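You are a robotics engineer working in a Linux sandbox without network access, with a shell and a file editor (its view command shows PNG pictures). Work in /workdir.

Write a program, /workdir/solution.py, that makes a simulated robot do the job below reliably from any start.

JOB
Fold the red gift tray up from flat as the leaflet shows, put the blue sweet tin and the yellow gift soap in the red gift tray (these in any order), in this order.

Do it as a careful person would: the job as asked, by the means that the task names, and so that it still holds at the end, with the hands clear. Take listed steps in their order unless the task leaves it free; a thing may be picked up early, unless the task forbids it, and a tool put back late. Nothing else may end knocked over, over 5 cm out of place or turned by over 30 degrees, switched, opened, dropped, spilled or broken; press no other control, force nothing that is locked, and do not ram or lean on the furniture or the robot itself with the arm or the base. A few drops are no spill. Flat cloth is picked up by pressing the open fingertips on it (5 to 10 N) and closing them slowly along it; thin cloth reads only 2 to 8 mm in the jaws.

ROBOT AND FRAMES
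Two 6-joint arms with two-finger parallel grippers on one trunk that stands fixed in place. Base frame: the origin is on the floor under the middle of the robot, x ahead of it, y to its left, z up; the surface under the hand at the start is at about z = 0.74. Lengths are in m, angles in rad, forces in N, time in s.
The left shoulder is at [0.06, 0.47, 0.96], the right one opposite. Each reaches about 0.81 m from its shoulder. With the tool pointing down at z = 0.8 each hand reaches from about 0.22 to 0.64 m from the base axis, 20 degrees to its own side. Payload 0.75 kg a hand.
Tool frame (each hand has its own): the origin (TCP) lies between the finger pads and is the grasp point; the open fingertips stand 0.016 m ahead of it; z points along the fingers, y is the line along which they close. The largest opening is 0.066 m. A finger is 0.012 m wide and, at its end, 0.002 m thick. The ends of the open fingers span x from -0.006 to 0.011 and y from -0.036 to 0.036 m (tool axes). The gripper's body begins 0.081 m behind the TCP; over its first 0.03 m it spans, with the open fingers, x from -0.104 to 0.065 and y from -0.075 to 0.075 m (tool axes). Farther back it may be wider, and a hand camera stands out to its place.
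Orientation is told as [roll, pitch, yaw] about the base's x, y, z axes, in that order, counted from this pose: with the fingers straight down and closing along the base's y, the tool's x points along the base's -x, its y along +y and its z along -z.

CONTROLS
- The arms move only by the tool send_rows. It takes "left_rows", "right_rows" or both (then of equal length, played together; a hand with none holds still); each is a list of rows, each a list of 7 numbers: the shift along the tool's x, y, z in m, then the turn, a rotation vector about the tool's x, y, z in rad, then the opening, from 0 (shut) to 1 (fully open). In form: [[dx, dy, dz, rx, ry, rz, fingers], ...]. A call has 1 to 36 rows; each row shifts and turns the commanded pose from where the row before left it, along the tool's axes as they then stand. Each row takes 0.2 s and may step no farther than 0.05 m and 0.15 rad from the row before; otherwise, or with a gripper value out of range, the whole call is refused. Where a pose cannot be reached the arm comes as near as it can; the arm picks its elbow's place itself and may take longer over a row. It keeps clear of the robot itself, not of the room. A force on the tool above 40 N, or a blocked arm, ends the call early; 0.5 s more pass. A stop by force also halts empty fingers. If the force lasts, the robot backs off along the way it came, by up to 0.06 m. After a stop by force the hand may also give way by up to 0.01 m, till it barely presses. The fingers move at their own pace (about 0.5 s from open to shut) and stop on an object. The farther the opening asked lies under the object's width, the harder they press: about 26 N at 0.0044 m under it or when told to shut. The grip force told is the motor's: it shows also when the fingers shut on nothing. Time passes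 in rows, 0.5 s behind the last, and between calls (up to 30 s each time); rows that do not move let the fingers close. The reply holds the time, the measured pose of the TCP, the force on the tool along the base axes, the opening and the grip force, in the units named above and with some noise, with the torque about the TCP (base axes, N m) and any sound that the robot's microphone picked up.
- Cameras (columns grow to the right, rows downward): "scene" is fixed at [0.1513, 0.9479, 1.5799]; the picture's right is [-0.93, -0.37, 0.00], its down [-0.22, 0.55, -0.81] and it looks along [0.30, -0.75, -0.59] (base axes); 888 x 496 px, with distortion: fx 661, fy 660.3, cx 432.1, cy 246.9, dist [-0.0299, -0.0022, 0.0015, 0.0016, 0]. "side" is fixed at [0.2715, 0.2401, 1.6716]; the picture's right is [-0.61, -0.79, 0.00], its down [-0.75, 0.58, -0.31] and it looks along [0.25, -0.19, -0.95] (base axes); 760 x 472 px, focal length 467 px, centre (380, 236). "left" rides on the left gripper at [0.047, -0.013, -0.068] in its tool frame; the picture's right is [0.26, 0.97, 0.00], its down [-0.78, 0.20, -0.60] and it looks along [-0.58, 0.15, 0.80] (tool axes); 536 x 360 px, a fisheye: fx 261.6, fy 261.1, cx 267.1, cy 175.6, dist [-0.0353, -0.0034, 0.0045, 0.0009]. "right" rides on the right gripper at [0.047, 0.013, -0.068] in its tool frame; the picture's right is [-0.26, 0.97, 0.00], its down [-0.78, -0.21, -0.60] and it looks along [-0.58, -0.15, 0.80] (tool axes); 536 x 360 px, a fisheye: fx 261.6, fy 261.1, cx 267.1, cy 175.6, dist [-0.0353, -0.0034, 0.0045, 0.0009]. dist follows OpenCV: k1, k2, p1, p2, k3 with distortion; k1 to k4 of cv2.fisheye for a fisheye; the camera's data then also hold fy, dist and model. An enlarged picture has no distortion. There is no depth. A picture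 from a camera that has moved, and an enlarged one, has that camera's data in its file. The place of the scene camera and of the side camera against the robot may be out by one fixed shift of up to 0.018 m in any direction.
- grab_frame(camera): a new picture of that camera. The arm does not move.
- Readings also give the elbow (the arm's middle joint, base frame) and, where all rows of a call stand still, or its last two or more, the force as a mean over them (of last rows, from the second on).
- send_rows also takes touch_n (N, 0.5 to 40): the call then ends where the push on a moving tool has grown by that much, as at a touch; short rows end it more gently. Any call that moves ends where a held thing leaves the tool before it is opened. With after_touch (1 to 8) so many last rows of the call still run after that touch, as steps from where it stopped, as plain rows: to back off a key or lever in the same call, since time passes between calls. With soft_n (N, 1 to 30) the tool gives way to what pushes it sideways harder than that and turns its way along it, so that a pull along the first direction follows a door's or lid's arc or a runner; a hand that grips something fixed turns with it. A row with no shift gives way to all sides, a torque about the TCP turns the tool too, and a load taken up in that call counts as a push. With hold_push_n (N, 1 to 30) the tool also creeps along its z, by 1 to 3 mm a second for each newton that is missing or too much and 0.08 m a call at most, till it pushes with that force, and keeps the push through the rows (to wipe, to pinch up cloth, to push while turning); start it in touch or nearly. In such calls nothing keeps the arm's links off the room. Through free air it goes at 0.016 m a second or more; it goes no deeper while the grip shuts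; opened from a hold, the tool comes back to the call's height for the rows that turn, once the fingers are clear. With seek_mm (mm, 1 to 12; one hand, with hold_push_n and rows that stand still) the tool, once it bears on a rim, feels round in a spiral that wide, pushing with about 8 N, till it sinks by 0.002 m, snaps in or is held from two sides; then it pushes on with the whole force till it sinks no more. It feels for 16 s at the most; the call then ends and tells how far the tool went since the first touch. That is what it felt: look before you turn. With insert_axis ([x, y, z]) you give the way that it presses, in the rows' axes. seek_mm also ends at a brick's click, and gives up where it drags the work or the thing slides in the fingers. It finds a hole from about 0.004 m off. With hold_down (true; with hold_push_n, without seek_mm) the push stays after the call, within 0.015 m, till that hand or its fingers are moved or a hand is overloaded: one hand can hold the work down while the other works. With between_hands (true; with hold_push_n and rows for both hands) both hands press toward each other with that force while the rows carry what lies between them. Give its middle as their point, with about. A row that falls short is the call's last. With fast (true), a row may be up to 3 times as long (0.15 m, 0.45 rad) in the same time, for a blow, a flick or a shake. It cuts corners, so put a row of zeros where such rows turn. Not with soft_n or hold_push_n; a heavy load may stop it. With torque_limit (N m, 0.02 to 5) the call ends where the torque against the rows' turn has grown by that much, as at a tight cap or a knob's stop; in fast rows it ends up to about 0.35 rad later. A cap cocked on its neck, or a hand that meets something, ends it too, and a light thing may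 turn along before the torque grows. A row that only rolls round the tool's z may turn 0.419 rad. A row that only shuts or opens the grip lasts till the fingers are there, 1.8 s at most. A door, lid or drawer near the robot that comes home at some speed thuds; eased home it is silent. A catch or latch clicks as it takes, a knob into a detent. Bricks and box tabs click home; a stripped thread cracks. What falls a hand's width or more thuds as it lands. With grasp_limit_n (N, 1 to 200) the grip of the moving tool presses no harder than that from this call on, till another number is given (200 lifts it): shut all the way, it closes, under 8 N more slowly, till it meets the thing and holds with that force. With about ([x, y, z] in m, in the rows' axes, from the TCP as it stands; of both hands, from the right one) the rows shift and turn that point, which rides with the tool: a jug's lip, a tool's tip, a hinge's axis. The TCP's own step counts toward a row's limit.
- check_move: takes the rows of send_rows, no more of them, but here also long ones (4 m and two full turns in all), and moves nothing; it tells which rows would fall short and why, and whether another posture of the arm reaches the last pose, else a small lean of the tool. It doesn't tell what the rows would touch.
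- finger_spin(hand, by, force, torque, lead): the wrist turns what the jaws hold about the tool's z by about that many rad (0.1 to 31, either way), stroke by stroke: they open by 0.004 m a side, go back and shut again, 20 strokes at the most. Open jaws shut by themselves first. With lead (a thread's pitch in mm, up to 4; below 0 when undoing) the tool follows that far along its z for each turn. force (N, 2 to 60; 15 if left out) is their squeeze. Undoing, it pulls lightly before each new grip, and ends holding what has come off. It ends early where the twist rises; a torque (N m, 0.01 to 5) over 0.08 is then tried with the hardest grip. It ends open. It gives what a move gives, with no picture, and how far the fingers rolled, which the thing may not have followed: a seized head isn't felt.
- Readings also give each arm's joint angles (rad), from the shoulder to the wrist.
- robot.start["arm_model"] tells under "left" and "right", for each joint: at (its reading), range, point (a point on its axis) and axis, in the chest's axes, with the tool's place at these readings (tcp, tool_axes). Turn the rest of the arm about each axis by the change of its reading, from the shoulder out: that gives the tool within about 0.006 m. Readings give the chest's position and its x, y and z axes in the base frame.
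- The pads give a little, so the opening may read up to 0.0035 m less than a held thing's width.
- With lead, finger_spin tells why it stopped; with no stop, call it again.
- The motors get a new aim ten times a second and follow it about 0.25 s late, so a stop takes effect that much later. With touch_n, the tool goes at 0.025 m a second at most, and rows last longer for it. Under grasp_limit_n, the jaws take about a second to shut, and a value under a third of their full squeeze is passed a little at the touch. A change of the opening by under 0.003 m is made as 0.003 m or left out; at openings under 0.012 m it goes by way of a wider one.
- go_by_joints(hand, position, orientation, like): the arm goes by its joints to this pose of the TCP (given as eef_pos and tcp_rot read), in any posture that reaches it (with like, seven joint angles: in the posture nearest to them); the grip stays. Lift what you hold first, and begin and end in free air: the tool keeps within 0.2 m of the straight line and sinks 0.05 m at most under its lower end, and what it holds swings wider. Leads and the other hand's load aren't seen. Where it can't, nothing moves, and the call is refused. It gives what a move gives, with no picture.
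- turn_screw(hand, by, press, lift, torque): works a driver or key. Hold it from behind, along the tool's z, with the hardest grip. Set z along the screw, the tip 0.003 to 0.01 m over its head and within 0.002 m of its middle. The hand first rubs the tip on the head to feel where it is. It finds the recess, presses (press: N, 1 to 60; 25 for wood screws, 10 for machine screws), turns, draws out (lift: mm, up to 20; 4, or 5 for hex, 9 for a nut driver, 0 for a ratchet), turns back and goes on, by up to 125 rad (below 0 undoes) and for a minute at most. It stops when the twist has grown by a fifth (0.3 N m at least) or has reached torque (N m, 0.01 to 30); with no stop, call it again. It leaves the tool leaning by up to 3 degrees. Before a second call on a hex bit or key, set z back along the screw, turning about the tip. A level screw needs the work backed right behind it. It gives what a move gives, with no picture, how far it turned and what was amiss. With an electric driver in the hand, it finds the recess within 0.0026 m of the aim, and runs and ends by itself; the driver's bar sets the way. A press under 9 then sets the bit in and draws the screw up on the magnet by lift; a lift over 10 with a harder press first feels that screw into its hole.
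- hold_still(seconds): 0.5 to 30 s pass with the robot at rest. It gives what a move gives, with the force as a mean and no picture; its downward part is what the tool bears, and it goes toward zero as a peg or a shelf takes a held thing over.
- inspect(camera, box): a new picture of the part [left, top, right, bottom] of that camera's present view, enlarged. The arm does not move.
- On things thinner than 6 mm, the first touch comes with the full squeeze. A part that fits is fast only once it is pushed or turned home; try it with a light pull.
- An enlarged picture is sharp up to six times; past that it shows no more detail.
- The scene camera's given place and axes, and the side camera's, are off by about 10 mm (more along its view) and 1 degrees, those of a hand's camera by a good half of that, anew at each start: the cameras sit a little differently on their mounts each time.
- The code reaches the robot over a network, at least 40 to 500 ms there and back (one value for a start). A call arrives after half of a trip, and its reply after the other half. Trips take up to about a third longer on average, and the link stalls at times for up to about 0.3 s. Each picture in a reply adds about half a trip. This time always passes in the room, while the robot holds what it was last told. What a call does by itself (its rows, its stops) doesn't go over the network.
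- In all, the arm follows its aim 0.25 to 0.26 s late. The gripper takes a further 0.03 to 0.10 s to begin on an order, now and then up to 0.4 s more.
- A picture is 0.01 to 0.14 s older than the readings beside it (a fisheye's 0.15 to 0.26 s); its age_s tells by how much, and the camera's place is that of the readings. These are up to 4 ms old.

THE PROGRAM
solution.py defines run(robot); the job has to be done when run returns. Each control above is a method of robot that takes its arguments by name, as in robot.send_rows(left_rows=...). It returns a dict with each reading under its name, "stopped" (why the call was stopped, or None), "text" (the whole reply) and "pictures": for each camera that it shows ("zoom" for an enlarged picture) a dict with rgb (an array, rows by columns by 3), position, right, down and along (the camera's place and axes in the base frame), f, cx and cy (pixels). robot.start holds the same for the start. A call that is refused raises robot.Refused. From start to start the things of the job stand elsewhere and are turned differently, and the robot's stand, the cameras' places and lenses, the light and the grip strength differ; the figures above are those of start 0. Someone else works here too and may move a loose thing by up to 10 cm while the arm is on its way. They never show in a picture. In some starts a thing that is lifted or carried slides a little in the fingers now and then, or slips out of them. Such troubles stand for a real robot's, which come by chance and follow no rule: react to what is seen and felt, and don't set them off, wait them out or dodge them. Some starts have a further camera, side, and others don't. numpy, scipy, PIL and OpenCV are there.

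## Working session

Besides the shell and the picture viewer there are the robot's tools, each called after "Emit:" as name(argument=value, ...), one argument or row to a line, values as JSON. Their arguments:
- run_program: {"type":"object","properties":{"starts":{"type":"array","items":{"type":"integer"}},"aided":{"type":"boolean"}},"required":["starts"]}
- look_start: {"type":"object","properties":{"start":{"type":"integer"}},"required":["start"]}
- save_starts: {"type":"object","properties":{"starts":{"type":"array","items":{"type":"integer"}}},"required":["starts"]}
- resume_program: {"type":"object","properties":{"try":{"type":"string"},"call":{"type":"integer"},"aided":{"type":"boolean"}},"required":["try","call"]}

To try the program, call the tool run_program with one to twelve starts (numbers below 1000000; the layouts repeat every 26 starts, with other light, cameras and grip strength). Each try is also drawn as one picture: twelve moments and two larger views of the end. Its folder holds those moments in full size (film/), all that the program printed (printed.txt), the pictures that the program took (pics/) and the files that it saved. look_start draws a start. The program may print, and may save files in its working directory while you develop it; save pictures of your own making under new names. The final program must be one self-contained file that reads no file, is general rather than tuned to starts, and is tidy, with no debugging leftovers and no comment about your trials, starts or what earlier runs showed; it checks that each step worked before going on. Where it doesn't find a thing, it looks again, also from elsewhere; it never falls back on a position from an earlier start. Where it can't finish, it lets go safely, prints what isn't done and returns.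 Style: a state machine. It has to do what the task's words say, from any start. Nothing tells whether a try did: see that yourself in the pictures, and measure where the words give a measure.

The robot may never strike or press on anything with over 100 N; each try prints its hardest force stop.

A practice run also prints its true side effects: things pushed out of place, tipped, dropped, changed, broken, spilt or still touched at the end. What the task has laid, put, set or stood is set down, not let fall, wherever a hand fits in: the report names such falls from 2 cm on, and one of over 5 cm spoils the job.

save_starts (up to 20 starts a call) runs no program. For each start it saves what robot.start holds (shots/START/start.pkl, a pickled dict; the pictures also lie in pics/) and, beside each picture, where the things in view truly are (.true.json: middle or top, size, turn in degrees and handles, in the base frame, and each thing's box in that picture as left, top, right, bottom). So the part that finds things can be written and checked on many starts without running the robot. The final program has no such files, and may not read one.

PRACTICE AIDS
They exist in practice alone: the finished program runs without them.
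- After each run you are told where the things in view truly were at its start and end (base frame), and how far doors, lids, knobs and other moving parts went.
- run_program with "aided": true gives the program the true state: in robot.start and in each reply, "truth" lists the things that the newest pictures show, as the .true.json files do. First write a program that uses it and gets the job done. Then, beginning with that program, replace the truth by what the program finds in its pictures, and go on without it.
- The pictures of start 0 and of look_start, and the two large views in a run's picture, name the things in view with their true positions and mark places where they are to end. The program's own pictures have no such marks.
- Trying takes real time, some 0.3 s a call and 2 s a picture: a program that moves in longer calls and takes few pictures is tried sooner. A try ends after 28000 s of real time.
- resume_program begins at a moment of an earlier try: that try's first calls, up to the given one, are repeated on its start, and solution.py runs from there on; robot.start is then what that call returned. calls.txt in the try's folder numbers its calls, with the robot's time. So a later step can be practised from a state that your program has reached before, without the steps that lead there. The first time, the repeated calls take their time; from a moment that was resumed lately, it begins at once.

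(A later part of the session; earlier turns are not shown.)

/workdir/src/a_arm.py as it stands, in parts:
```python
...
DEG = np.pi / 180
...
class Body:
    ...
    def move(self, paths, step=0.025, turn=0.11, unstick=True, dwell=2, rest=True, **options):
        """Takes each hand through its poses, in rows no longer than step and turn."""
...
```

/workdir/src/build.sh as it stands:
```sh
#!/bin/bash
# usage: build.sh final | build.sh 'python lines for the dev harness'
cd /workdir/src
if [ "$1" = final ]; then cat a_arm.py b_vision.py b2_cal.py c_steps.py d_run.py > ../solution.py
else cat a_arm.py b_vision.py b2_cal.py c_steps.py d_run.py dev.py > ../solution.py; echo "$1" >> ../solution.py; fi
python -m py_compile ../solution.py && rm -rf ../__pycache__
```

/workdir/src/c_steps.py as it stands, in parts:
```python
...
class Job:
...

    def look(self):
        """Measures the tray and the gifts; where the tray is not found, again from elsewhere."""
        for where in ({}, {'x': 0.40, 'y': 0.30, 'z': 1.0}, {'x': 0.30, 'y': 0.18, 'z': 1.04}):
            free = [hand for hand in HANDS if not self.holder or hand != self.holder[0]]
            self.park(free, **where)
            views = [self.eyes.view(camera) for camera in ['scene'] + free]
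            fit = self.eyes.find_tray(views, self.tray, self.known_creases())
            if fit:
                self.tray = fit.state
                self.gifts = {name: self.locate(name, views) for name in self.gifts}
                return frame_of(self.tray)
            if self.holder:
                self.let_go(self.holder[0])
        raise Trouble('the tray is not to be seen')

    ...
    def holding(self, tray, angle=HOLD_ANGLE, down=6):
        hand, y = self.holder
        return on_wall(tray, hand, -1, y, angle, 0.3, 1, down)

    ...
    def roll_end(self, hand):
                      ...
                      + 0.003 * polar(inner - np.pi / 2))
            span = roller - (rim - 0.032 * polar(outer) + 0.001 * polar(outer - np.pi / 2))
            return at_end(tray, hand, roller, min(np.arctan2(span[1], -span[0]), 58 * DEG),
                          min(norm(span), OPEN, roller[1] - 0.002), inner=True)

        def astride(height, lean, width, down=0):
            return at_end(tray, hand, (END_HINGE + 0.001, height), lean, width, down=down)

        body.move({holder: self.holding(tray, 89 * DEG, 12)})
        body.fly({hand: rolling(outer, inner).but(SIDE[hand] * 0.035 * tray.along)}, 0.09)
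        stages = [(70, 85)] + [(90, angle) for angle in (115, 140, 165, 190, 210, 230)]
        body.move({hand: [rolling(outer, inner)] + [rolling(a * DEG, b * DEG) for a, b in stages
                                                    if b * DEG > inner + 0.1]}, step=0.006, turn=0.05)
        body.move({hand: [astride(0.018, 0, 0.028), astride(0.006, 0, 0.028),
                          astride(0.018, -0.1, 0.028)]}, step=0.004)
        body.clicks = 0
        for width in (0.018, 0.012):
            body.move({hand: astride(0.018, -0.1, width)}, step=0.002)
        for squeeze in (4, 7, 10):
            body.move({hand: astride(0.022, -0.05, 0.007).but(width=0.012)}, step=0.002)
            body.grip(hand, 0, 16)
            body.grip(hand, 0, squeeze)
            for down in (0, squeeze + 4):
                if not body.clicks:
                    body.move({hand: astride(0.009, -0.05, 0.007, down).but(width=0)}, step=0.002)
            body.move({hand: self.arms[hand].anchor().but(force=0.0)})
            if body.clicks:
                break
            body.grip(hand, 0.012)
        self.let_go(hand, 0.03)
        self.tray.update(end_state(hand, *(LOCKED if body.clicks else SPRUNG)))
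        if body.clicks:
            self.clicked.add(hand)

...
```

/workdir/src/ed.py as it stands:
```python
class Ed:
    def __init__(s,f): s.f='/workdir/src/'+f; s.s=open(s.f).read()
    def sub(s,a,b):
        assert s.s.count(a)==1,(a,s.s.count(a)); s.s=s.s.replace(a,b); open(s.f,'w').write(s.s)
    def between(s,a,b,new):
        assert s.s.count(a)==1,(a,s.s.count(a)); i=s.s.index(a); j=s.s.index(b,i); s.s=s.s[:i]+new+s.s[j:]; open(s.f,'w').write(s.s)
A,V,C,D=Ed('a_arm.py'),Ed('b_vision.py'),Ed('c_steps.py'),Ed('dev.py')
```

View /workdir/pics/a.png

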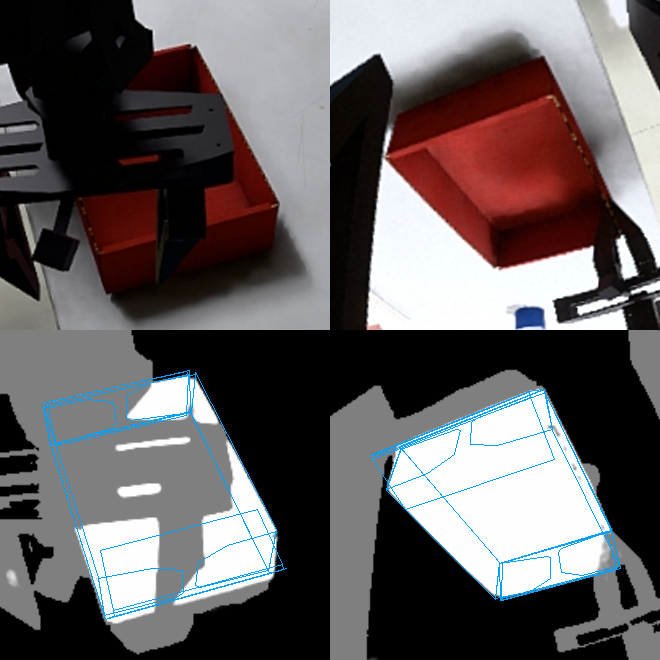

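```bash
cd /workdir/src; cat > e.py <<'EOF'
from ed import *
C.sub("""    def look(self):
""","""    def look(self, **first):
""")
C.sub("for where in ({}, {'x': 0.40","for where in (first, {'x': 0.40")
C.sub("""        if body.clicks:
            self.clicked.add(hand)

    def press_rim""","""        if body.clicks:
            self.clicked.add(hand)
        else:
            self.look(x=0.37, y=0.15, z=0.94)

    def press_rim""")
C.sub("""        body.clicks = 0
        for width in""","""        for width in""")
C.sub("""        body.move({holder: self.holding(tray, 89 * DEG, 12)})
""","""        body.clicks = 0
        body.move({holder: self.holding(tray, 89 * DEG, 12)})
""")
EOF
python e.py; ./build.sh "STOP=lambda j:DEV['t']>1500 or j.tries[j.state]>3 and j.state[0] not in('survey','drag_blank')"
```

```text
(no output)
```

Emit:
run_program(
  starts=[2,16,8,5,17,10],
  aided=true,
)

```text
start 2: the program ran to its end; ended at 884 s after 323 calls; force stops 3, the hardest at 50 N; side effects: none; picture: runs/068_start2/film.png
truly, at the start (base frame, m): red gift tray middle [0.494, -0.047, 0.741], turned -66.0 degrees; blue sweet tin middle [0.491, 0.455, 0.76], turned -33.0 degrees; red gift tray inside top [0.497, -0.045, 0.742], turned -66.0 degrees; yellow gift soap middle [0.352, -0.235, 0.756], turned 67.0 degrees; red gift tray front wall middle [0.405, -0.086, 0.741], turned to 0.0 degrees (shut 90.0, open 0.0); red gift tray left front ear middle [0.352, 0.038, 0.741], turned to 0.0 degrees (shut 90.0, open 0.0); red gift tray right front ear middle [0.46, -0.209, 0.741], turned to 0.0 degrees (shut 90.0, open 0.0); red gift tray left outer wall middle [0.44, 0.074, 0.741], turned to 0.0 degrees (shut 90.0, open 0.0);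 red gift tray right outer wall middle [0.547, -0.168, 0.741], turned to 0.0 degrees (shut 90.0, open 0.0); red gift tray left inner wall middle [0.418, 0.125, 0.741], turned to 0.0 degrees (shut 90.0, open 0.0); red gift tray left wall top middle [0.429, 0.1, 0.741], turned to 0.0 degrees (shut 90.0, open 0.0); red gift tray right wall top middle [0.558, -0.194, 0.741], turned to 0.0 degrees (shut 90.0, open 0.0); red gift tray right inner wall middle [0.569, -0.219, 0.741], turned to 0.0 degrees (shut 90.0, open 0.0); red gift tray back wall middle [0.582, -0.008, 0.741], turned to 0.0 degrees (shut 90.0, open 0.0); red gift tray left back ear middle [0.527, 0.115, 0.741], turned to 0.0 degrees (shut 90.0, open 0.0); red gift tray right back ear middle [0.635, -0.132, 0.741], turned to 0.0 degrees (shut 90.0, open 0.0)
truly, at the end (base frame, m): red gift tray middle [0.393, 0.018, 0.741], turned -89.0 degrees; blue sweet tin middle [0.491, 0.455, 0.76], turned -33.0 degrees; red gift tray inside top [0.397, 0.018, 0.742], turned -89.0 degrees; yellow gift soap middle [0.52, -0.326, 0.756], turned 0.0 degrees; red gift tray left inner wall middle [0.392, 0.149, 0.81], turned to 4.0 degrees (shut 90.0, open 0.0); red gift tray left wall top middle [0.392, 0.156, 0.784], turned to 52.0 degrees (shut 90.0, open 0.0); red gift tray left front ear middle [0.35, 0.121, 0.769], turned to 89.1 degrees (shut 90.0, open 0.0); red gift tray left outer wall middle [0.392, 0.14, 0.761], turned to 50.6 degrees (shut 90.0, open 0.0); red gift tray right inner wall middle [0.396, -0.17, 0.742], turned to 0.1 degrees (shut 90.0, open 0.0); red gift tray right front ear middle [0.353, -0.087, 0.769], turned to 87.6 degrees (shut 90.0, open 0.0); red gift tray right wall top middle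 [0.395, -0.142, 0.741], turned to -0.1 degrees (shut 90.0, open 0.0); red gift tray left back ear middle [0.443, 0.123, 0.776], turned to 89.0 degrees (shut 90.0, open 0.0); red gift tray right outer wall middle [0.395, -0.114, 0.741], turned to 0.4 degrees (shut 90.0, open 0.0); red gift tray right back ear middle [0.446, -0.086, 0.776], turned to 88.1 degrees (shut 90.0, open 0.0); red gift tray front wall middle [0.32, 0.017, 0.767], turned to 84.0 degrees (shut 90.0, open 0.0); red gift tray back wall middle [0.474, 0.019, 0.765], turned to 67.7 degrees (shut 90.0, open 0.0)
truly, parts that move: red gift tray front wall turns from 90 (shut) to 0 (open) degrees: 0 at the start, 0 to 140.2 on the way, 84 at the end; red gift tray left front ear turns from 90 (shut) to 0 (open) degrees: 0 at the start, -5.5 to 149.3 on the way, 89.1 at the end; red gift tray right front ear turns from 90 (shut) to 0 (open) degrees: 0 at the start, -5.5 to 148.2 on the way, 87.6 at the end; red gift tray left outer wall turns from 90 (shut) to 0 (open) degrees: 0 at the start, 0 to 91 on the way, 50.6 at the end; red gift tray right outer wall turns from 90 (shut) to 0 (open) degrees: 0 at the start, -0.1 to 0.8 on the way, 0.4 at the end; red gift tray left inner wall turns from 90 (shut) to 0 (open) degrees: 0 at the start, 0 to 15.1 on the way, 4 at the end; red gift tray left wall top turns from 90 (shut) to 0 (open) degrees: 0 at the start, -0.1 to 89.7 on the way, 52 at the end; red gift tray right wall top turns from 90 (shut) to 0 (open) degrees: 0 at the start, -0.3 to 0 on the way, -0.1 at the end

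start 16: the program ran to its end; ended at 1083 s after 402 calls; force stops 0; side effects: none; picture: runs/068_start16/film.png
truly, at the start (base frame, m): red gift tray middle [0.378, 0.065, 0.741], turned -79.0 degrees; blue sweet tin middle [0.32, 0.31, 0.76], turned 40.0 degrees; red gift tray inside top [0.382, 0.066, 0.742], turned -79.0 degrees; yellow gift soap middle [0.533, -0.311, 0.756], turned -126.0 degrees; red gift tray left outer wall middle [0.353, 0.195, 0.741], turned to 0.0 degrees (shut 90.0, open 0.0); red gift tray left wall top middle [0.348, 0.222, 0.741], turned to 0.0 degrees (shut 90.0, open 0.0); red gift tray left back ear middle [0.446, 0.216, 0.741], turned to 0.0 degrees (shut 90.0, open 0.0); red gift tray left inner wall middle [0.342, 0.25, 0.741], turned to 0.0 degrees (shut 90.0, open 0.0); red gift tray right front ear middle [0.31, -0.086, 0.741], turned to 0.0 degrees (shut 90.0, open 0.0); red gift tray left front ear middle [0.258, 0.18, 0.741], turned to 0.0 degrees (shut 90.0, open 0.0); red gift tray right inner wall middle [0.414, -0.12, 0.741], turned to 0.0 degrees (shut 90.0, open 0.0); red gift tray right wall top middle [0.408, -0.092, 0.741], turned to 0.0 degrees (shut 90.0, open 0.0); red gift tray back wall middle [0.473, 0.083, 0.741], turned to 0.0 degrees (shut 90.0, open 0.0); red gift tray right outer wall middle [0.403, -0.065, 0.741], turned to 0.0 degrees (shut 90.0, open 0.0); red gift tray front wall middle [0.283, 0.047, 0.741], turned to 0.0 degrees (shut 90.0, open 0.0); red gift tray right back ear middle [0.497, -0.049, 0.741], turned to 0.0 degrees (shut 90.0, open 0.0)
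truly, at the end (base frame, m): red gift tray middle [0.374, -0.016, 0.741], turned -90.0 degrees; blue sweet tin middle [0.371, 0.037, 0.762], turned 9.0 degrees; red gift tray inside top [0.378, -0.016, 0.742], turned -90.0 degrees; yellow gift soap middle [0.381, -0.062, 0.758], turned -90.0 degrees; red gift tray right wall top middle [0.374, -0.12, 0.793], turned to 87.3 degrees (shut 90.0, open 0.0); red gift tray right front ear middle [0.335, -0.12, 0.765], turned to 89.6 degrees (shut 90.0, open 0.0); red gift tray right outer wall middle [0.374, -0.122, 0.767], turned to 89.5 degrees (shut 90.0, open 0.0); red gift tray left wall top middle [0.374, 0.088, 0.793], turned to 86.9 degrees (shut 90.0, open 0.0); red gift tray right inner wall middle [0.374, -0.117, 0.768], turned to 92.3 degrees (shut 90.0, open 0.0); red gift tray left front ear middle [0.335, 0.087, 0.765], turned to 89.6 degrees (shut 90.0, open 0.0); red gift tray left outer wall middle [0.374, 0.09, 0.767], turned to 89.5 degrees (shut 90.0, open 0.0); red gift tray right back ear middle [0.414, -0.12, 0.766], turned to 89.6 degrees (shut 90.0, open 0.0); red gift tray left inner wall middle [0.374, 0.085, 0.768], turned to 93.0 degrees (shut 90.0, open 0.0); red gift tray left back ear middle [0.413, 0.088, 0.766], turned to 89.6 degrees (shut 90.0, open 0.0); red gift tray front wall middle [0.303, -0.016, 0.767], turned to 90.1 degrees (shut 90.0, open 0.0); red gift tray back wall middle [0.445, -0.016, 0.767], turned to 89.4 degrees (shut 90.0, open 0.0)
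truly, parts that move: red gift tray left outer wall turns from 90 (shut) to 0 (open) degrees: 0 at the start, 0 to 90.5 on the way, 89.5 at the end; red gift tray left wall top turns from 90 (shut) to 0 (open) degrees: 0 at the start, -0.2 to 102.2 on the way, 86.9 at the end; red gift tray left back ear turns from 90 (shut) to 0 (open) degrees: 0 at the start, -0.2 to 151.3 on the way, 89.6 at the end; red gift tray left inner wall turns from 90 (shut) to 0 (open) degrees: 0 at the start, 0 to 107.7 on the way, 93 at the end; red gift tray right front ear turns from 90 (shut) to 0 (open) degrees: 0 at the start, 0 to 148.4 on the way, 89.6 at the end; red gift tray left front ear turns from 90 (shut) to 0 (open) degrees: 0 at the start, -0.4 to 149.2 on the way, 89.6 at the end; red gift tray right inner wall turns from 90 (shut) to 0 (open) degrees: 0 at the start, 0 to 106.7 on the way, 92.3 at the end; red gift tray right wall top turns from 90 (shut) to 0 (open) degrees: 0 at the start, -0.2 to 103.6 on the way, 87.3 at the end

start 8: the program ran to its end; ended at 1101 s after 416 calls; force stops 2, the hardest at 43 N; side effects: none; picture: runs/068_start8/film.png
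truly, at the start (base frame, m): red gift tray middle [0.419, 0.028, 0.741], turned 112.0 degrees; blue sweet tin middle [0.679, 0.221, 0.76], turned 138.0 degrees; red gift tray inside top [0.416, 0.026, 0.742], turned 112.0 degrees; yellow gift soap middle [0.561, -0.246, 0.756], turned -50.0 degrees; watch pillow middle [0.43, 0.695, 0.758], turned -90.0 degrees; ring pad middle [0.43, 0.605, 0.758], turned -90.0 degrees; lantern panel middle [0.609, -0.74, 0.796], turned -90.0 degrees; lantern panel middle [0.646, -0.74, 0.796], turned -90.0 degrees; teal box lid middle [0.575, 0.65, 0.763], turned -90.0 degrees; battery candle middle [0.62, -0.61, 0.768], turned -90.0 degrees; lantern panel middle [0.683, -0.74, 0.796], turned -90.0 degrees; panel rack middle [0.665, -0.74, 0.752], turned -90.0 degrees
truly, at the end (base frame, m): red gift tray middle [0.394, 0.018, 0.741], turned 90.0 degrees; blue sweet tin middle [0.679, 0.221, 0.76], turned 138.0 degrees; red gift tray inside top [0.39, 0.018, 0.742], turned 90.0 degrees; yellow gift soap middle [0.506, -0.344, 0.756], turned 0.0 degrees; red gift tray right inner wall middle [0.394, 0.147, 0.809], turned to 58.9 degrees (shut 90.0, open 0.0); red gift tray right wall top middle [0.394, 0.157, 0.784], turned to 5.7 degrees (shut 90.0, open 0.0); red gift tray right back ear middle [0.345, 0.119, 0.774], turned to 94.5 degrees (shut 90.0, open 0.0); red gift tray right outer wall middle [0.394, 0.14, 0.762], turned to 52.0 degrees (shut 90.0, open 0.0); red gift tray left back ear middle [0.345, -0.086, 0.774], turned to 88.2 degrees (shut 90.0, open 0.0); red gift tray left inner wall middle [0.393, -0.17, 0.741], turned to 0.1 degrees (shut 90.0, open 0.0); red gift tray left wall top middle [0.393, -0.142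, 0.741], turned to -0.1 degrees (shut 90.0, open 0.0); red gift tray right front ear middle [0.445, 0.121, 0.776], turned to 89.5 degrees (shut 90.0, open 0.0); red gift tray left outer wall middle [0.393, -0.114, 0.741], turned to 0.0 degrees (shut 90.0, open 0.0); red gift tray left front ear middle [0.444, -0.087, 0.776], turned to 87.5 degrees (shut 90.0, open 0.0); red gift tray back wall middle [0.314, 0.018, 0.766], turned to 71.6 degrees (shut 90.0, open 0.0); red gift tray front wall middle [0.475, 0.017, 0.765], turned to 67.7 degrees (shut 90.0, open 0.0)
truly, parts that move: red gift tray right inner wall turns from 90 (shut) to 0 (open) degrees: 0 at the start, 0 to 104 on the way, 58.9 at the end; red gift tray right wall top turns from 90 (shut) to 0 (open) degrees: 0 at the start, -31.8 to 86.8 on the way, 5.7 at the end; red gift tray right outer wall turns from 90 (shut) to 0 (open) degrees: 0 at the start, 0 to 91.7 on the way, 52 at the end; red gift tray right front ear turns from 90 (shut) to 0 (open) degrees: 0 at the start, -1.5 to 149.8 on the way, 89.5 at the end; red gift tray left back ear turns from 90 (shut) to 0 (open) degrees: 0 at the start, -0.3 to 149.8 on the way, 88.2 at the end; red gift tray right back ear turns from 90 (shut) to 0 (open) degrees: 0 at the start, -0.1 to 160.5 on the way, 94.5 at the end; red gift tray left inner wall turns from 90 (shut) to 0 (open) degrees: 0 at the start, 0 to 0.8 on the way, 0.1 at the end; red gift tray left wall top turns from 90 (shut) to 0 (open) degrees: 0 at the start, -0.2 to 0.6 on the way, -0.1 at the end

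start 5: the program ran to its end; ended at 890 s after 343 calls; force stops 0; side effects: none; picture: runs/068_start5/film.png
truly, at the start (base frame, m): red gift tray middle [0.389, 0.203, 0.741], turned 93.0 degrees; blue sweet tin middle [0.663, 0.253, 0.76], turned 23.0 degrees; red gift tray inside top [0.385, 0.203, 0.742], turned 93.0 degrees; yellow gift soap middle [0.488, -0.236, 0.756], turned 95.0 degrees; red gift tray left inner wall middle [0.399, 0.015, 0.741], turned to 0.0 degrees (shut 90.0, open 0.0); red gift tray left wall top middle [0.398, 0.043, 0.741], turned to 0.0 degrees (shut 90.0, open 0.0); red gift tray left back ear middle [0.301, 0.063, 0.741], turned to 0.0 degrees (shut 90.0, open 0.0); red gift tray left outer wall middle [0.396, 0.071, 0.741], turned to 0.0 degrees (shut 90.0, open 0.0); red gift tray back wall middle [0.292, 0.197, 0.741], turned to -0.0 degrees (shut 90.0, open 0.0); red gift tray right outer wall middle [0.382, 0.335, 0.741], turned to 0.0 degrees (shut 90.0, open 0.0); red gift tray right back ear middle [0.286, 0.332, 0.741], turned to 0.0 degrees (shut 90.0, open 0.0); red gift tray left front ear middle [0.492, 0.073, 0.741], turned to 0.0 degrees (shut 90.0, open 0.0); red gift tray right wall top middle [0.38, 0.363, 0.741], turned to 0.0 degrees (shut 90.0, open 0.0); red gift tray front wall middle [0.486, 0.208, 0.741], turned to 0.0 degrees (shut 90.0, open 0.0); red gift tray right inner wall middle [0.379, 0.391, 0.741], turned to 0.0 degrees (shut 90.0, open 0.0); red gift tray right front ear middle [0.477, 0.343, 0.741], turned to 0.0 degrees (shut 90.0, open 0.0)
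truly, at the end (base frame, m): red gift tray middle [0.385, -0.009, 0.741], turned 90.0 degrees; blue sweet tin middle [0.663, 0.253, 0.76], turned 23.0 degrees; red gift tray inside top [0.381, -0.009, 0.742], turned 90.0 degrees; yellow gift soap middle [0.513, -0.331, 0.756], turned 1.0 degrees; red gift tray left wall top middle [0.385, -0.113, 0.793], turned to 87.2 degrees (shut 90.0, open 0.0); red gift tray right wall top middle [0.386, 0.094, 0.793], turned to 87.0 degrees (shut 90.0, open 0.0); red gift tray left back ear middle [0.345, -0.113, 0.766], turned to 89.6 degrees (shut 90.0, open 0.0); red gift tray right back ear middle [0.346, 0.094, 0.766], turned to 89.6 degrees (shut 90.0, open 0.0); red gift tray left outer wall middle [0.385, -0.116, 0.767], turned to 89.5 degrees (shut 90.0, open 0.0); red gift tray left inner wall middle [0.385, -0.111, 0.768], turned to 93.1 degrees (shut 90.0, open 0.0); red gift tray right outer wall middle [0.386, 0.097, 0.767], turned to 89.5 degrees (shut 90.0, open 0.0); red gift tray right inner wall middle [0.386, 0.092, 0.768], turned to 92.9 degrees (shut 90.0, open 0.0); red gift tray left front ear middle [0.424, -0.113, 0.766], turned to 89.6 degrees (shut 90.0, open 0.0); red gift tray right front ear middle [0.425, 0.094, 0.766], turned to 89.6 degrees (shut 90.0, open 0.0); red gift tray back wall middle [0.314, -0.009, 0.767], turned to 89.7 degrees (shut 90.0, open 0.0); red gift tray front wall middle [0.457, -0.01, 0.767], turned to 89.3 degrees (shut 90.0, open 0.0)
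truly, parts that move: red gift tray left inner wall turns from 90 (shut) to 0 (open) degrees: 0 at the start, 0 to 108.8 on the way, 93.1 at the end; red gift tray left wall top turns from 90 (shut) to 0 (open) degrees: 0 at the start, -0.1 to 104 on the way, 87.2 at the end; red gift tray left back ear turns from 90 (shut) to 0 (open) degrees: 0 at the start, 0 to 149.4 on the way, 89.6 at the end; red gift tray left outer wall turns from 90 (shut) to 0 (open) degrees: 0 at the start, 0 to 90.5 on the way, 89.5 at the end; red gift tray back wall turns from 90 (shut) to 0 (open) degrees: -0 at the start, -0 to 127 on the way, 89.7 at the end; red gift tray right outer wall turns from 90 (shut) to 0 (open) degrees: 0 at the start, 0 to 90.5 on the way, 89.5 at the end; red gift tray right back ear turns from 90 (shut) to 0 (open) degrees: 0 at the start, 0 to 150.2 on the way, 89.6 at the end; red gift tray left front ear turns from 90 (shut) to 0 (open) degrees: 0 at the start, -5.3 to 148.9 on the way, 89.6 at the end

start 17: the program ran to its end; ended at 1118 s after 390 calls; force stops 3, the hardest at 40 N; side effects: none; picture: runs/068_start17/film.png
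truly, at the start (base frame, m): red gift tray middle [0.392, -0.025, 0.741], turned 64.0 degrees; blue sweet tin middle [0.639, 0.362, 0.76], turned 29.0 degrees; red gift tray inside top [0.389, -0.023, 0.742], turned 64.0 degrees; yellow gift soap middle [0.583, -0.303, 0.756], turned -17.0 degrees; red gift tray left front ear middle [0.418, -0.189, 0.741], turned to 0.0 degrees (shut 90.0, open 0.0); red gift tray left wall top middle [0.321, -0.169, 0.741], turned to 0.0 degrees (shut 90.0, open 0.0); red gift tray left inner wall middle [0.309, -0.194, 0.741], turned to 0.0 degrees (shut 90.0, open 0.0); red gift tray left outer wall middle [0.334, -0.143, 0.741], turned to 0.0 degrees (shut 90.0, open 0.0); watch pillow middle [0.38, 0.645, 0.758], turned -90.0 degrees; red gift tray left back ear middle [0.247, -0.104, 0.741], turned to 0.0 degrees (shut 90.0, open 0.0); red gift tray front wall middle [0.479, -0.068, 0.741], turned to 0.0 degrees (shut 90.0, open 0.0); ring pad middle [0.38, 0.555, 0.758], turned -90.0 degrees; red gift tray back wall middle [0.305, 0.018, 0.741], turned to 0.0 degrees (shut 90.0, open 0.0); teal box lid middle [0.525, 0.6, 0.763], turned -90.0 degrees; red gift tray right outer wall middle [0.45, 0.093, 0.741], turned to 0.0 degrees (shut 90.0, open 0.0); red gift tray right front ear middle [0.538, 0.054, 0.741], turned to 0.0 degrees (shut 90.0, open 0.0)
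truly, at the end (base frame, m): red gift tray middle [0.398, 0.023, 0.741], turned 89.0 degrees; blue sweet tin middle [0.639, 0.362, 0.76], turned 29.0 degrees; red gift tray inside top [0.394, 0.023, 0.742], turned 89.0 degrees; yellow gift soap middle [0.583, -0.303, 0.756], turned -17.0 degrees; red gift tray right inner wall middle [0.4, 0.137, 0.806], turned to 42.6 degrees (shut 90.0, open 0.0); red gift tray right wall top middle [0.4, 0.157, 0.787], turned to 40.5 degrees (shut 90.0, open 0.0); red gift tray right back ear middle [0.351, 0.123, 0.774], turned to 96.3 degrees (shut 90.0, open 0.0); red gift tray right outer wall middle [0.4, 0.143, 0.763], turned to 56.7 degrees (shut 90.0, open 0.0); red gift tray left inner wall middle [0.396, -0.165, 0.741], turned to 0.1 degrees (shut 90.0, open 0.0); red gift tray left back ear middle [0.349, -0.081, 0.774], turned to 87.7 degrees (shut 90.0, open 0.0); red gift tray left wall top middle [0.396, -0.137, 0.741], turned to -0.1 degrees (shut 90.0, open 0.0); red gift tray right front ear middle [0.45, 0.126, 0.776], turned to 88.7 degrees (shut 90.0, open 0.0); red gift tray left outer wall middle [0.396, -0.109, 0.741], turned to 0.2 degrees (shut 90.0, open 0.0); red gift tray left front ear middle [0.448, -0.083, 0.776], turned to 87.2 degrees (shut 90.0, open 0.0); red gift tray back wall middle [0.319, 0.024, 0.766], turned to 72.3 degrees (shut 90.0, open 0.0); red gift tray front wall middle [0.479, 0.022, 0.765], turned to 68.0 degrees (shut 90.0, open 0.0)
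truly, parts that move: red gift tray left front ear turns from 90 (shut) to 0 (open) degrees: 0 at the start, -0.4 to 147.3 on the way, 87.2 at the end; red gift tray left wall top turns from 90 (shut) to 0 (open) degrees: 0 at the start, -0.1 to 0 on the way, -0.1 at the end; red gift tray left inner wall turns from 90 (shut) to 0 (open) degrees: 0 at the start, 0 to 0.2 on the way, 0.1 at the end; red gift tray left outer wall turns from 90 (shut) to 0 (open) degrees: 0 at the start, 0 to 0.6 on the way, 0.2 at the end; red gift tray left back ear turns from 90 (shut) to 0 (open) degrees: 0 at the start, -1.3 to 148.9 on the way, 87.7 at the end; red gift tray front wall turns from 90 (shut) to 0 (open) degrees: 0 at the start, 0 to 128.8 on the way, 68 at the end; red gift tray back wall turns from 90 (shut) to 0 (open) degrees: 0 at the start, 0 to 127.3 on the way, 72.3 at the end; red gift tray right outer wall turns from 90 (shut) to 0 (open) degrees: 0 at the start, 0 to 99.1 on the way, 56.7 at the end

start 10: the program ran to its end; ended at 909 s after 388 calls; force stops 1, the hardest at 40 N; side effects: gift tray front is still touched; picture: runs/068_start10/film.png
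truly, at the start (base frame, m): red gift tray middle [0.468, 0.002, 0.741], turned -63.0 degrees; blue sweet tin middle [0.47, 0.285, 0.76], turned 39.0 degrees; red gift tray inside top [0.471, 0.004, 0.742], turned -63.0 degrees; yellow gift soap middle [0.65, -0.247, 0.756], turned -147.0 degrees; red gift tray left inner wall middle [0.382, 0.17, 0.741], turned to 0.0 degrees (shut 90.0, open 0.0); red gift tray left wall top middle [0.395, 0.145, 0.741], turned to 0.0 degrees (shut 90.0, open 0.0); red gift tray left outer wall middle [0.408, 0.119, 0.741], turned to 0.0 degrees (shut 90.0, open 0.0); red gift tray left back ear middle [0.491, 0.166, 0.741], turned to 0.0 degrees (shut 90.0, open 0.0); red gift tray left front ear middle [0.321, 0.079, 0.741], turned to 0.0 degrees (shut 90.0, open 0.0); red gift tray back wall middle [0.554, 0.046, 0.741], turned to 0.0 degrees (shut 90.0, open 0.0); red gift tray front wall middle [0.381, -0.042, 0.741], turned to 0.0 degrees (shut 90.0, open 0.0); lantern panel middle [0.609, -0.74, 0.796], turned -90.0 degrees; lantern panel middle [0.646, -0.74, 0.796], turned -90.0 degrees; battery candle middle [0.62, -0.61, 0.768], turned -90.0 degrees; lantern panel middle [0.683, -0.74, 0.796], turned -90.0 degrees; panel rack middle [0.665, -0.74, 0.752], turned -90.0 degrees
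truly, at the end (base frame, m): red gift tray middle [0.393, 0.016, 0.741], turned -93.0 degrees; blue sweet tin middle [0.514, 0.331, 0.76], turned 61.0 degrees; red gift tray inside top [0.397, 0.016, 0.742], turned -93.0 degrees; yellow gift soap middle [0.65, -0.247, 0.756], turned -147.0 degrees; red gift tray right front ear middle [0.347, -0.087, 0.767], turned to 86.1 degrees (shut 90.0, open 0.0); red gift tray front wall middle [0.321, 0.02, 0.767], turned to 87.6 degrees (shut 90.0, open 0.0); red gift tray right outer wall middle [0.386, -0.115, 0.741], turned to 0.3 degrees (shut 90.0, open 0.0); red gift tray right wall top middle [0.384, -0.144, 0.741], turned to -0.1 degrees (shut 90.0, open 0.0); red gift tray right back ear middle [0.439, -0.091, 0.776], turned to 88.2 degrees (shut 90.0, open 0.0); red gift tray right inner wall middle [0.382, -0.172, 0.741], turned to 0.0 degrees (shut 90.0, open 0.0); red gift tray back wall middle [0.474, 0.012, 0.765], turned to 66.8 degrees (shut 90.0, open 0.0); red gift tray left front ear middle [0.358, 0.123, 0.767], turned to 88.8 degrees (shut 90.0, open 0.0); red gift tray left inner wall middle [0.4, 0.153, 0.81], turned to 52.3 degrees (shut 90.0, open 0.0); red gift tray left outer wall middle [0.4, 0.138, 0.761], turned to 50.9 degrees (shut 90.0, open 0.0); red gift tray left back ear middle [0.45, 0.117, 0.776], turned to 89.0 degrees (shut 90.0, open 0.0); red gift tray left wall top middle [0.401, 0.156, 0.783], turned to -1.6 degrees (shut 90.0, open 0.0)
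truly, parts that move: red gift tray left inner wall turns from 90 (shut) to 0 (open) degrees: 0 at the start, -8.3 to 108.2 on the way, 52.3 at the end; red gift tray left wall top turns from 90 (shut) to 0 (open) degrees: 0 at the start, -30.1 to 102 on the way, -1.6 at the end; red gift tray left outer wall turns from 90 (shut) to 0 (open) degrees: 0 at the start, 0 to 91.6 on the way, 50.9 at the end; red gift tray left back ear turns from 90 (shut) to 0 (open) degrees: 0 at the start, -2.8 to 151.4 on the way, 89 at the end; red gift tray left front ear turns from 90 (shut) to 0 (open) degrees: 0 at the start, 0 to 148.7 on the way, 88.8 at the end; red gift tray back wall turns from 90 (shut) to 0 (open) degrees: 0 at the start, 0 to 128 on the way, 66.8 at the end; red gift tray front wall turns from 90 (shut) to 0 (open) degrees: 0 at the start, -0.1 to 128.4 on the way, 87.6 at the end; red gift tray right front ear turns from 90 (shut) to 0 (open) degrees: 0 at the start, -2.1 to 148.3 on the way, 86.1 at the end
```

```bash
cd /workdir; ./st 068; for s in 2 16 8 5 17 10; do echo start $s; grep -A3 'raise_wall' runs/068_start$s/log.txt | grep -E '^  \.[0-9]+ raise_wall' | tail -0; grep -E '^  \.[0-9]+ raise_wall' runs/068_start$s/log.txt | sed 's/raise_wall:[0-9]* *//' | tail -14 | grep -E '[NF]1[0-9][0-9] ' | cut -c1-110; done
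```

```text
== 068_start10
0:calib_c. 48:set_a.bst 65:drag_b.fw 77:drag_b.fw 87:raise_w.fw 119:drag_b.nw 127:raise_w.nw 162:fold_e.rnw 178:fold_e.rfw 190:fold_e.lnw 213:fold_e.lfw 
  >fold_ear left far wall: the ear is not in the fingers
  !219 ["stopped in row 3 (right hand): changed by as much as was asked
  >letting go with the right hand: stopped in row 3 (right hand): the force on the tool changed by as much as was asked
 232:fold_e.lfw 248:raise_e.l 261:roll_e.l 
  !267 ['stopped in row 5 (left hand): passed its limit at 40 N 
  >roll_end left: stopped in row 5 (left hand): the force on the tool passed its limit at 40 N 
 282:fold_e.lfw 
  >fold_ear left far wall: the ear is not in the fingers
 304:roll_e.l 349:roll_e.l 388:roll_e.l 
  >stopped
  >[388 909s] END (393,16,-3) N88 F67 LN89 LF89 RN86 RF88 Lo51 Li52
== 068_start16
0:calib_c. 46:set_a.bst 63:drag_b.fw 71:raise_w.fw 101:drag_b.nw 109:raise_w.nw 141:fold_e.rnw 157:fold_e.rfw 
  >fold_ear right far wall: the ear is not in the fingers
 175:drag_b.fw 185:raise_w.fw 202:fold_e.rfw 
  >fold_ear right far wall: the near wall is not in the fingers
 219:fold_e.rfw 235:fold_e.lnw 258:fold_e.lfw 270:raise_e.l 283:roll_e.l 
  !304 ['heard: click, click']
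 311:raise_e.r 333:roll_e.r 
  !345 ['heard: click, click']
 352:put_i.bst 382:put_i.ygs 
  >The tray is folded, and the tin and the soap are in it.
  >[402 1081s] END (374,-16,0) N90 F89 LN90 LF90 RN90 RF90 Lo90 Lt87 Li93 Ro90 Rt87 Ri92
== 068_start17
0:calib_c. 48:drag_b.fw 58:drag_b.fw 69:raise_w.fw 
  >raise_wall far wall: the wall is not in the fingers
 104:raise_w.fw 134:raise_w.nw 166:drag_b.fw 176:fold_e.rnw 
  >fold_ear right near wall: the near wall is not in the fingers
 193:drag_b.nw 205:raise_w.nw 222:drag_b.fw 234:fold_e.rnw 250:fold_e.rfw 262:fold_e.lnw 285:fold_e.lfw 297:raise_e.l 310:roll_e.l 
  !316 ['stopped in row 5 (left hand): passed its limit at 40 N 
  >roll_end left: stopped in row 5 (left hand): the force on the tool passed its limit at 40 N 
 331:drag_b.fw 340:roll_e.l 
  !349 ['stopped in row 4 (left hand): passed its limit at 40 N 
  >roll_end left: stopped in row 4 (left hand): the force on the tool passed its limit at 40 N 
  >[364 1046s] SEEN None  TRUE (398,24,-1) N72 F68 LN94 LF89 RN88 RF87 Lo52 Lt42 Li46
 368:roll_e.l 
  !375 ['stopped in row 5 (left hand): passed its limit at 40 N 
  >roll_end left: stopped in row 5 (left hand): the force on the tool passed its limit at 40 N 
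 390:roll_e.l 
  >stopped
  >[390 1116s] END (398,23,-1) N72 F68 LN96 LF89 RN88 RF87 Lo57 Lt40 Li43
== 068_start2
0:calib_c. 
  !15 ['left hand out of reach, approached as far as the arm can: row 6 (row 6: the arm is stretched; short by 0.
 47:set_a.ygs 64:drag_b.fw 76:raise_w.fw 
  >raise_wall far wall: the wall is not in the fingers
 109:raise_w.fw 139:drag_b.nw 148:raise_w.nw 178:fold_e.rnw 194:fold_e.rfw 206:fold_e.lnw 229:fold_e.lfw 241:raise_e.l 254:roll_e.l 
  !260 ['stopped in row 6 (left hand): passed its limit at 40 N 
  >roll_end left: stopped in row 6 (left hand): the force on the tool passed its limit at 40 N 
 275:roll_e.l 
  !283 ['stopped in row 5 (left hand): passed its limit at 46 N 
  >roll_end left: stopped in row 5 (left hand): the force on the tool passed its limit at 46 N 
 298:roll_e.l 
  !308 ['stopped in row 6 (left hand): passed its limit at 50 N 
  >roll_end left: stopped in row 6 (left hand): the force on the tool passed its limit at 50 N 
 323:roll_e.l 
  >stopped
  >[323 883s] END (393,18,1) N84 F68 LN89 LF89 RN88 RF88 Lo51 Lt52 Li4
== 068_start5
0:calib_c. 48:set_a.ygs 65:drag_b.fw 73:raise_w.fw 103:raise_w.nw 133:fold_e.rnw 149:fold_e.rfw 161:fold_e.lnw 184:fold_e.lfw 196:raise_e.l 209:roll_e.l 
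  !231 ['heard: click, click']
 238:raise_e.r 260:roll_e.r 
  !281 ['heard: click, click']
 288:put_i.bst 295:set_a.bst 
  >set_aside blue sweet tin: the blue sweet tin is no longer where it was
  >letting go with the left hand: the left hand cannot reach [0.656 0.296 0.857]
 311:put_i.bst 311:set_a.bst 
  >set_aside blue sweet tin: the blue sweet tin is no longer where it was
  >letting go with the left hand: the left hand cannot reach [0.657 0.297 0.857]
 327:put_i.bst 327:set_a.bst 
  >set_aside blue sweet tin: the blue sweet tin is no longer where it was
  >letting go with the left hand: the left hand cannot reach [0.658 0.296 0.857]
 343:put_i.bst 
  >stopped
  >[343 889s] END (385,-9,0) N90 F89 LN90 LF90 RN90 RF90 Lo90 Lt87 Li93 Ro90 Rt87 Ri93
== 068_start8
0:calib_c. 48:set_a.ygs 
  >set_aside yellow gift soap: the yellow gift soap is not in the fingers
 73:set_a.ygs 92:drag_b.fw 103:drag_b.fw 113:raise_w.fw 145:drag_b.nw 153:raise_w.nw 185:drag_b.fw 194:fold_e.rnw 
  >fold_ear right near wall: the near wall is not in the fingers
 211:drag_b.nw 223:raise_w.nw 240:drag_b.fw 252:fold_e.rnw 268:fold_e.rfw 280:fold_e.lnw 303:fold_e.lfw 315:raise_e.l 330:roll_e.l 
  !336 ['stopped in row 4 (left hand): passed its limit at 43 N 
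  >roll_end left: stopped in row 4 (left hand): the force on the tool passed its limit at 43 N 
 351:roll_e.l 393:roll_e.l 
  !400 ['stopped in row 3 (left hand): passed its limit at 40 N 
  >roll_end left: stopped in row 3 (left hand): the force on the tool passed its limit at 40 N 
  !403 ["stopped in row 2 (right hand): changed by as much as was asked
  >letting go with the right hand: stopped in row 2 (right hand): the force on the tool changed by as much as was asked
 416:roll_e.l 
  >stopped
  >[416 1099s] END (394,18,0) N72 F68 LN94 LF90 RN88 RF88 Lo52 Lt6 Li59
start 2
  .168 (394,5,1) N129 F65 |l -54,69,22 e4,3,1 F0,3,8 w0.8
  .169 (396,3,0) N140 F65 LN-4 RN-4 |l -49,71,9 e-4,2,-1 F2,-3,9 w17.2
start 16
  .192 (423,0,0) N68 F129 RN87 |l 55,72,23 e-2,2,2 F-5,5,10 w1.1
  .193 (401,0,5) N68 F107 RN87 |l 74,73,9 e2,7,-1 F-3,6,6 w18.4
start 8
  .230 (386,-5,0) N127 F65 |l -42,77,25 e9,2,3 F-3,3,8 w1.0
  .231 (411,-10,-6) N106 F65 |l -62,79,9 e3,3,-2 F-13,8,11 w16.5
start 5
  .123 (386,1,0) N127 F81 |l -44,70,25 e7,1,4 F-6,6,8 w0.7
  .124 (412,-3,-4) N107 F81 |l -66,73,8 e-0,3,-2 F-3,2,9 w16.2
start 17
  .212 (399,-2,0) N127 F65 |l -57,74,22 e7,2,1 F0,0,8 w0.9
  .213 (424,-6,-5) N107 F65 |l -75,76,9 e2,4,-1 F-10,6,10 w16.2
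start 10
  .152 (385,0,1) N128 F64 |l -46,70,22 e2,-1,1 F3,-1,4 w1.0
  .153 (406,-4,-2) N111 F64 |l -64,72,8 e-5,1,-2 F1,1,10 w16.2
```

```bash
cd /workdir; f(){ W=210 ./le $1 $2 $3| sed 's/pinch_up:[0-9]* //; s/raise_wall:[0-9]* //'; echo; }; f 068_start17 74 84; f 068_start2 81 90;  f 068_start8 49 58; f 068_start5 288 298
```

```text
74 land (369,3,-4) |l 93,86,5 e3,7,0 F-6,4,12 w64.9
75 (369,3,-4) |l 93,88,3 e0,2,0 F8,-9,19 w66.0 |r 93,-79,2 e0,-1,0 F2,2,15 w66.0
76 grip (370,4,-4) |l 91,87,3 e0,2,0 F3,-4,21 w59.8
77 sweep (370,4,-4) |l 91,87,4 e2,2,0 F11,-9,16 w59.7
78 sweep (370,4,-4) F7 |l 91,88,6 e2,2,0 F10,-9,17 w59.7
79 (370,4,-4) F7 |r 92,-80,3 e0,-1,0 F9,8,12 w66.0
80 grip (370,4,-4) F8 |r 90,-81,3 e-2,-1,0 F3,5,10 w60.9
81 (369,4,-4) F8 |l 95,91,7 e4,3,1 F-1,0,3 w49.5
82 (368,3,-3) F8 |l 97,93,7 e3,6,-7 F2,-1,-2 w65.6
83 sweep (367,3,-5) F5 |r 89,-82,11 e-2,-6,-4 F4,5,12 w40.8
84 sweep (367,3,-5) F5 |r 83,-80,18 e-1,-3,-8 F4,3,16 w39.8

81 grip (380,-6,2) |l 91,81,2 e-1,2,0 F0,-1,13 w61.6
82 sweep (380,-6,3) |l 92,80,3 e0,2,0 F13,-12,9 w60.8
83 sweep (380,-6,3) |l 83,81,4 e-8,3,-1 F3,-4,12 w42.5
84 (380,-6,2) |r 94,-83,3 e0,-2,0 F11,7,13 w65.5
85 grip (380,-6,2) |r 91,-83,3 e-3,-2,-1 F5,4,14 w60.1
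86 (380,-6,2) |l 81,82,4 e0,1,1 F7,-7,3 w39.4
87 (379,-7,3) |l 82,83,10 e-2,2,-2 F3,-2,-1 w65.9
88 sweep (381,-7,3) |r 78,-83,12 e-9,-1,-4 F4,7,12 w40.6
89 sweep (384,-6,2) |r 72,-81,19 e-5,0,-8 F5,4,13 w39.4
90 (384,-6,2) |l 77,72,23 e0,4,-2 F3,-3,-1 w45.2

49 pick_up:1415 fly (419,28,22) |r 42,-312,92 e0,-2,5 F-10,-1,0 w66.0
 gift yell 0.573 -0.244 err [12. 2.]
51 pick_up:1415 fly (419,28,22) |r 41,-313,88 e0,-3,1 F-15,-1,-1 w66.0
 gift yell 0.573 -0.244 err [12. 2.]
53 pick_up:1424 (419,28,22) |r 41,-313,55 e0,-3,3 F-15,0,1 w66.0
54 pick_up:1425 creep (419,28,22) |r 42,-312,56 e1,-5,4 F-16,-1,0 w66.0
55 pick_up:1425 creep (419,28,22) |r 42,-310,56 e1,-5,4 F-8,-1,2 w66.0
56 pick_up:1426 (419,28,22) |r 41,-314,14 e0,-4,2 F-8,0,1 w66.0
57 pick_up:1427 grip (419,28,22) |r 41,-314,14 e0,-4,2 F-2,0,1 w22.1
set_aside yellow gift soap: the yellow gift soap is not in the fingers

289 free_hands:980 let_go (385,-10,0 z1/1) N90 F89 Lo90 Lt87 Li93 Ro90 Rt87 Ri93 |l -63,52,31 e2,-1,5 F-3,2,1 w0.7
290 free_hands:980 let_go (385,-9,0) N90 F89 Lo90 Lt87 Li93 Ro90 Rt87 Ri93 |l -63,52,31 e2,0,4 F-1,3,1 w34.9
291 free_hands:980 let_go (385,-9,0) N90 F89 Lo90 Lt87 Li93 Ro90 Rt87 Ri93 |l -65,55,96 e-1,3,-4 F-1,1,-6 w34.9
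292 look:1022 park (385,-9,0) N90 F89 Lo90 Lt87 Li93 Ro90 Rt87 Ri93 |l -84,257,191 e1,-2,1 F4,-4,0 w64.1
[295 805s] SEEN (392,-12,-1) N92 F91 Lo89 Lt89 Li89 Ro89 Rt89 Ri89 0.97 TRUE (385,-9,0) N90 F89 Lo90 Lt87 Li93 Ro90 Rt87 Ri93
[295 805s] STATE set_aside blue sweet tin
296 pick_up:1415 fly (385,-9,0) N90 F89 Lo90 Lt87 Li93 Ro90 Rt87 Ri93 |l 271,264,80 e-2,-1,-3 F7,-2,1 w64.1
 gift blue None err False
set_aside blue sweet tin: the blue sweet tin is no longer where it was
298 let_go_safely:1004 <lambda> (385,-9,0) N90 F89 Lo90 Lt87 Li93 Ro90 Rt87 Ri93 |r -80,-244,192 e2,-2,0 F-2,0,-2 w65.9
```

```bash
cd /workdir; for r in $(ls runs | awk -F_ '$1>=40 && $1<=64' | awk -F_ '!s[$1]++'); do echo "$r: $(grep -hE "grip\(('left'|'right'|hand|h), *0\.0[0-9]+, *[0-9]+\)" runs/$r/solution.py | sed 's/^ *//; s/body.//' | tr '\n' ' ' | cut -c1-140)"; done; f(){ W=150 ./le $1 $2 $3| sed 's/pinch_up:[0-9]* //; s/raise_wall:[0-9]* //'; echo; }; f 061_start5 0 999 | head -50
```

```text
040_start4: 
041_start4: 
042_start4: 
043_start4: 
044_start4: 
045_start4: 
046_start4: 
047_start4: 
048_start4: 
049_start4: 
050_start4: 
051_start0: 
052_start0: 
053_start0: grip(hand, 0.035, 12) 
054_start0: grip('left', 0.052, 3) grip('right', 0.052, 4) grip(hand, 0.035, 12) 
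055_start0: grip('left', 0.052, 3) grip('right', 0.052, 4) grip(hand, 0.035, 12) 
056_start0: grip('left', 0.052, 3) grip('right', 0.052, 4) grip(hand, 0.035, 12) 
057_start1: grip('left', 0.046, 10) grip('right', 0.046, 6) grip(hand, 0.035, 12) 
058_start8: 
059_start8: grip('left', 0.046, 10) grip('right', 0.046, 10) grip(hand, 0.035, 12) 
060_start5: grip('left', 0.046, 10) grip('right', 0.046, 10) grip(hand, 0.035, 12) 
061_start5: grip('left', 0.046, 10) grip('right', 0.046, 10) grip(hand, 0.035, 12) 
062_start1: grip('left', 0.046, 10) grip('right', 0.046, 10) grip(hand, 0.035, 12) 
063_start1: grip('left', 0.046, 10) grip('right', 0.046, 10) grip(hand, 0.035, 12) 
064_start1: grip('left', 0.046, 10) grip('right', 0.046, 10) grip(hand, 0.035, 12) 
75 fly (375,22,0) |l 103,76,27 e1,2,-2 F-5,4,-1 w65.9 |r 99,-81,30 e0,0,0 F7,5,0 w65.9
76 land (375,22,0) |l 103,75,18 e0,0,2 F-2,1,2 w65.9 |r 98,-81,17 e-1,0,0 F-6,-4,0 w65.9
77 land (375,22,0) |l 103,76,4 e1,2,-1 F-5,4,7 w65.9 |r 99,-83,5 e0,-1,0 F-5,-4,7 w65.5
78 (375,22,0) |l 103,77,2 e0,1,0 F0,0,18 w65.9 |r 99,-83,3 e-1,-1,0 F-5,-4,12 w65.9
79 grip (375,22,0) |l 101,77,2 e-2,1,0 F-7,5,16 w60.8
80 sweep (375,22,0) |l 101,78,3 e1,1,0 F10,-6,14 w60.8
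81 sweep (375,22,0) F8 |l 101,78,6 e0,1,0 F10,-8,15 w60.5
82 (375,22,0) F8 |r 99,-84,3 e-1,-1,-1 F11,7,9 w65.9
83 grip (374,23,-1) F8 |r 101,-84,3 e0,-2,-1 F9,7,11 w56.2
84 (371,21,1) F8 |l 108,79,6 e2,2,0 F1,-1,2 w47.2
85 (369,21,0) F7 |l 105,81,8 e-2,3,-6 F6,-4,-2 w65.9
86 sweep (369,21,0) F11 |r 103,-85,5 e1,-3,-1 F12,7,9 w50.4
87 sweep (369,21,0) F16 |r 102,-85,7 e0,-4,-1 F13,8,8 w50.0
88 sweep (369,21,0) F20 |r 102,-85,9 e0,-4,-2 F11,6,9 w50.0
89 sweep (368,21,-1) F24 |r 103,-84,11 e0,-5,-3 F9,6,10 w49.3
90 sweep (367,21,-1) F28 |r 103,-85,13 e-1,-5,-3 F7,6,10 w48.2
91 sweep (367,21,-1) F33 |r 101,-85,15 e-1,-5,-3 F5,7,8 w48.2
92 sweep (367,21,-1) F38 |r 100,-85,17 e-1,-5,-4 F2,3,9 w48.2
93 sweep (368,21,-1) F43 |r 98,-84,19 e0,-4,-4 F0,-2,13 w48.2
94 sweep (368,21,-1) F47 |r 97,-84,20 e0,-4,-5 F0,-6,21 w48.2
95 sweep (368,22,-1) F52 |r 95,-85,21 e0,-4,-5 F1,-3,21 w48.2
96 (368,22,-1) F52 |l 99,69,27 e1,1,2 F-7,3,1 w44.6
97 grip (367,21,0) F54 |l 101,69,27 e1,1,2 F-3,3,4 w4.0
 EXTRA 98 ['LOST']
99 let_go (369,21,-1) F60 |r 94,-83,23 e0,0,1 F-2,-3,0 w46.8
100 let_go (369,21,-1) F61 |r 98,-83,28 e4,1,7 F0,-2,4 w65.2
101 let_go (370,21,-1) F62 |r 95,-82,100 e2,1,0 F4,4,-6 w65.9
102 park (371,21,-2) F65 |r -59,-272,192 e2,1,2 F5,4,0 w65.9
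103 (424,-1,1) F129 |l 58,68,27 e1,-2,6 F-1,1,4 w0.7
105 (422,2,-1) F88 |l 80,69,34 e6,0,8 F8,-4,5 w0.7
106 let_go (422,2,-1) F87 |l 80,69,34 e6,-1,8 F8,-5,5 w0.7
107 let_go (422,2,-1) F76 |l 80,69,34 e6,-1,8 F2,-2,1 w34.9
108 let_go (422,2,-1) F76 |l 75,72,95 e0,3,-5 F-1,0,-5 w34.9
stopped
[108 250s] END (422,2,-1) F76
```

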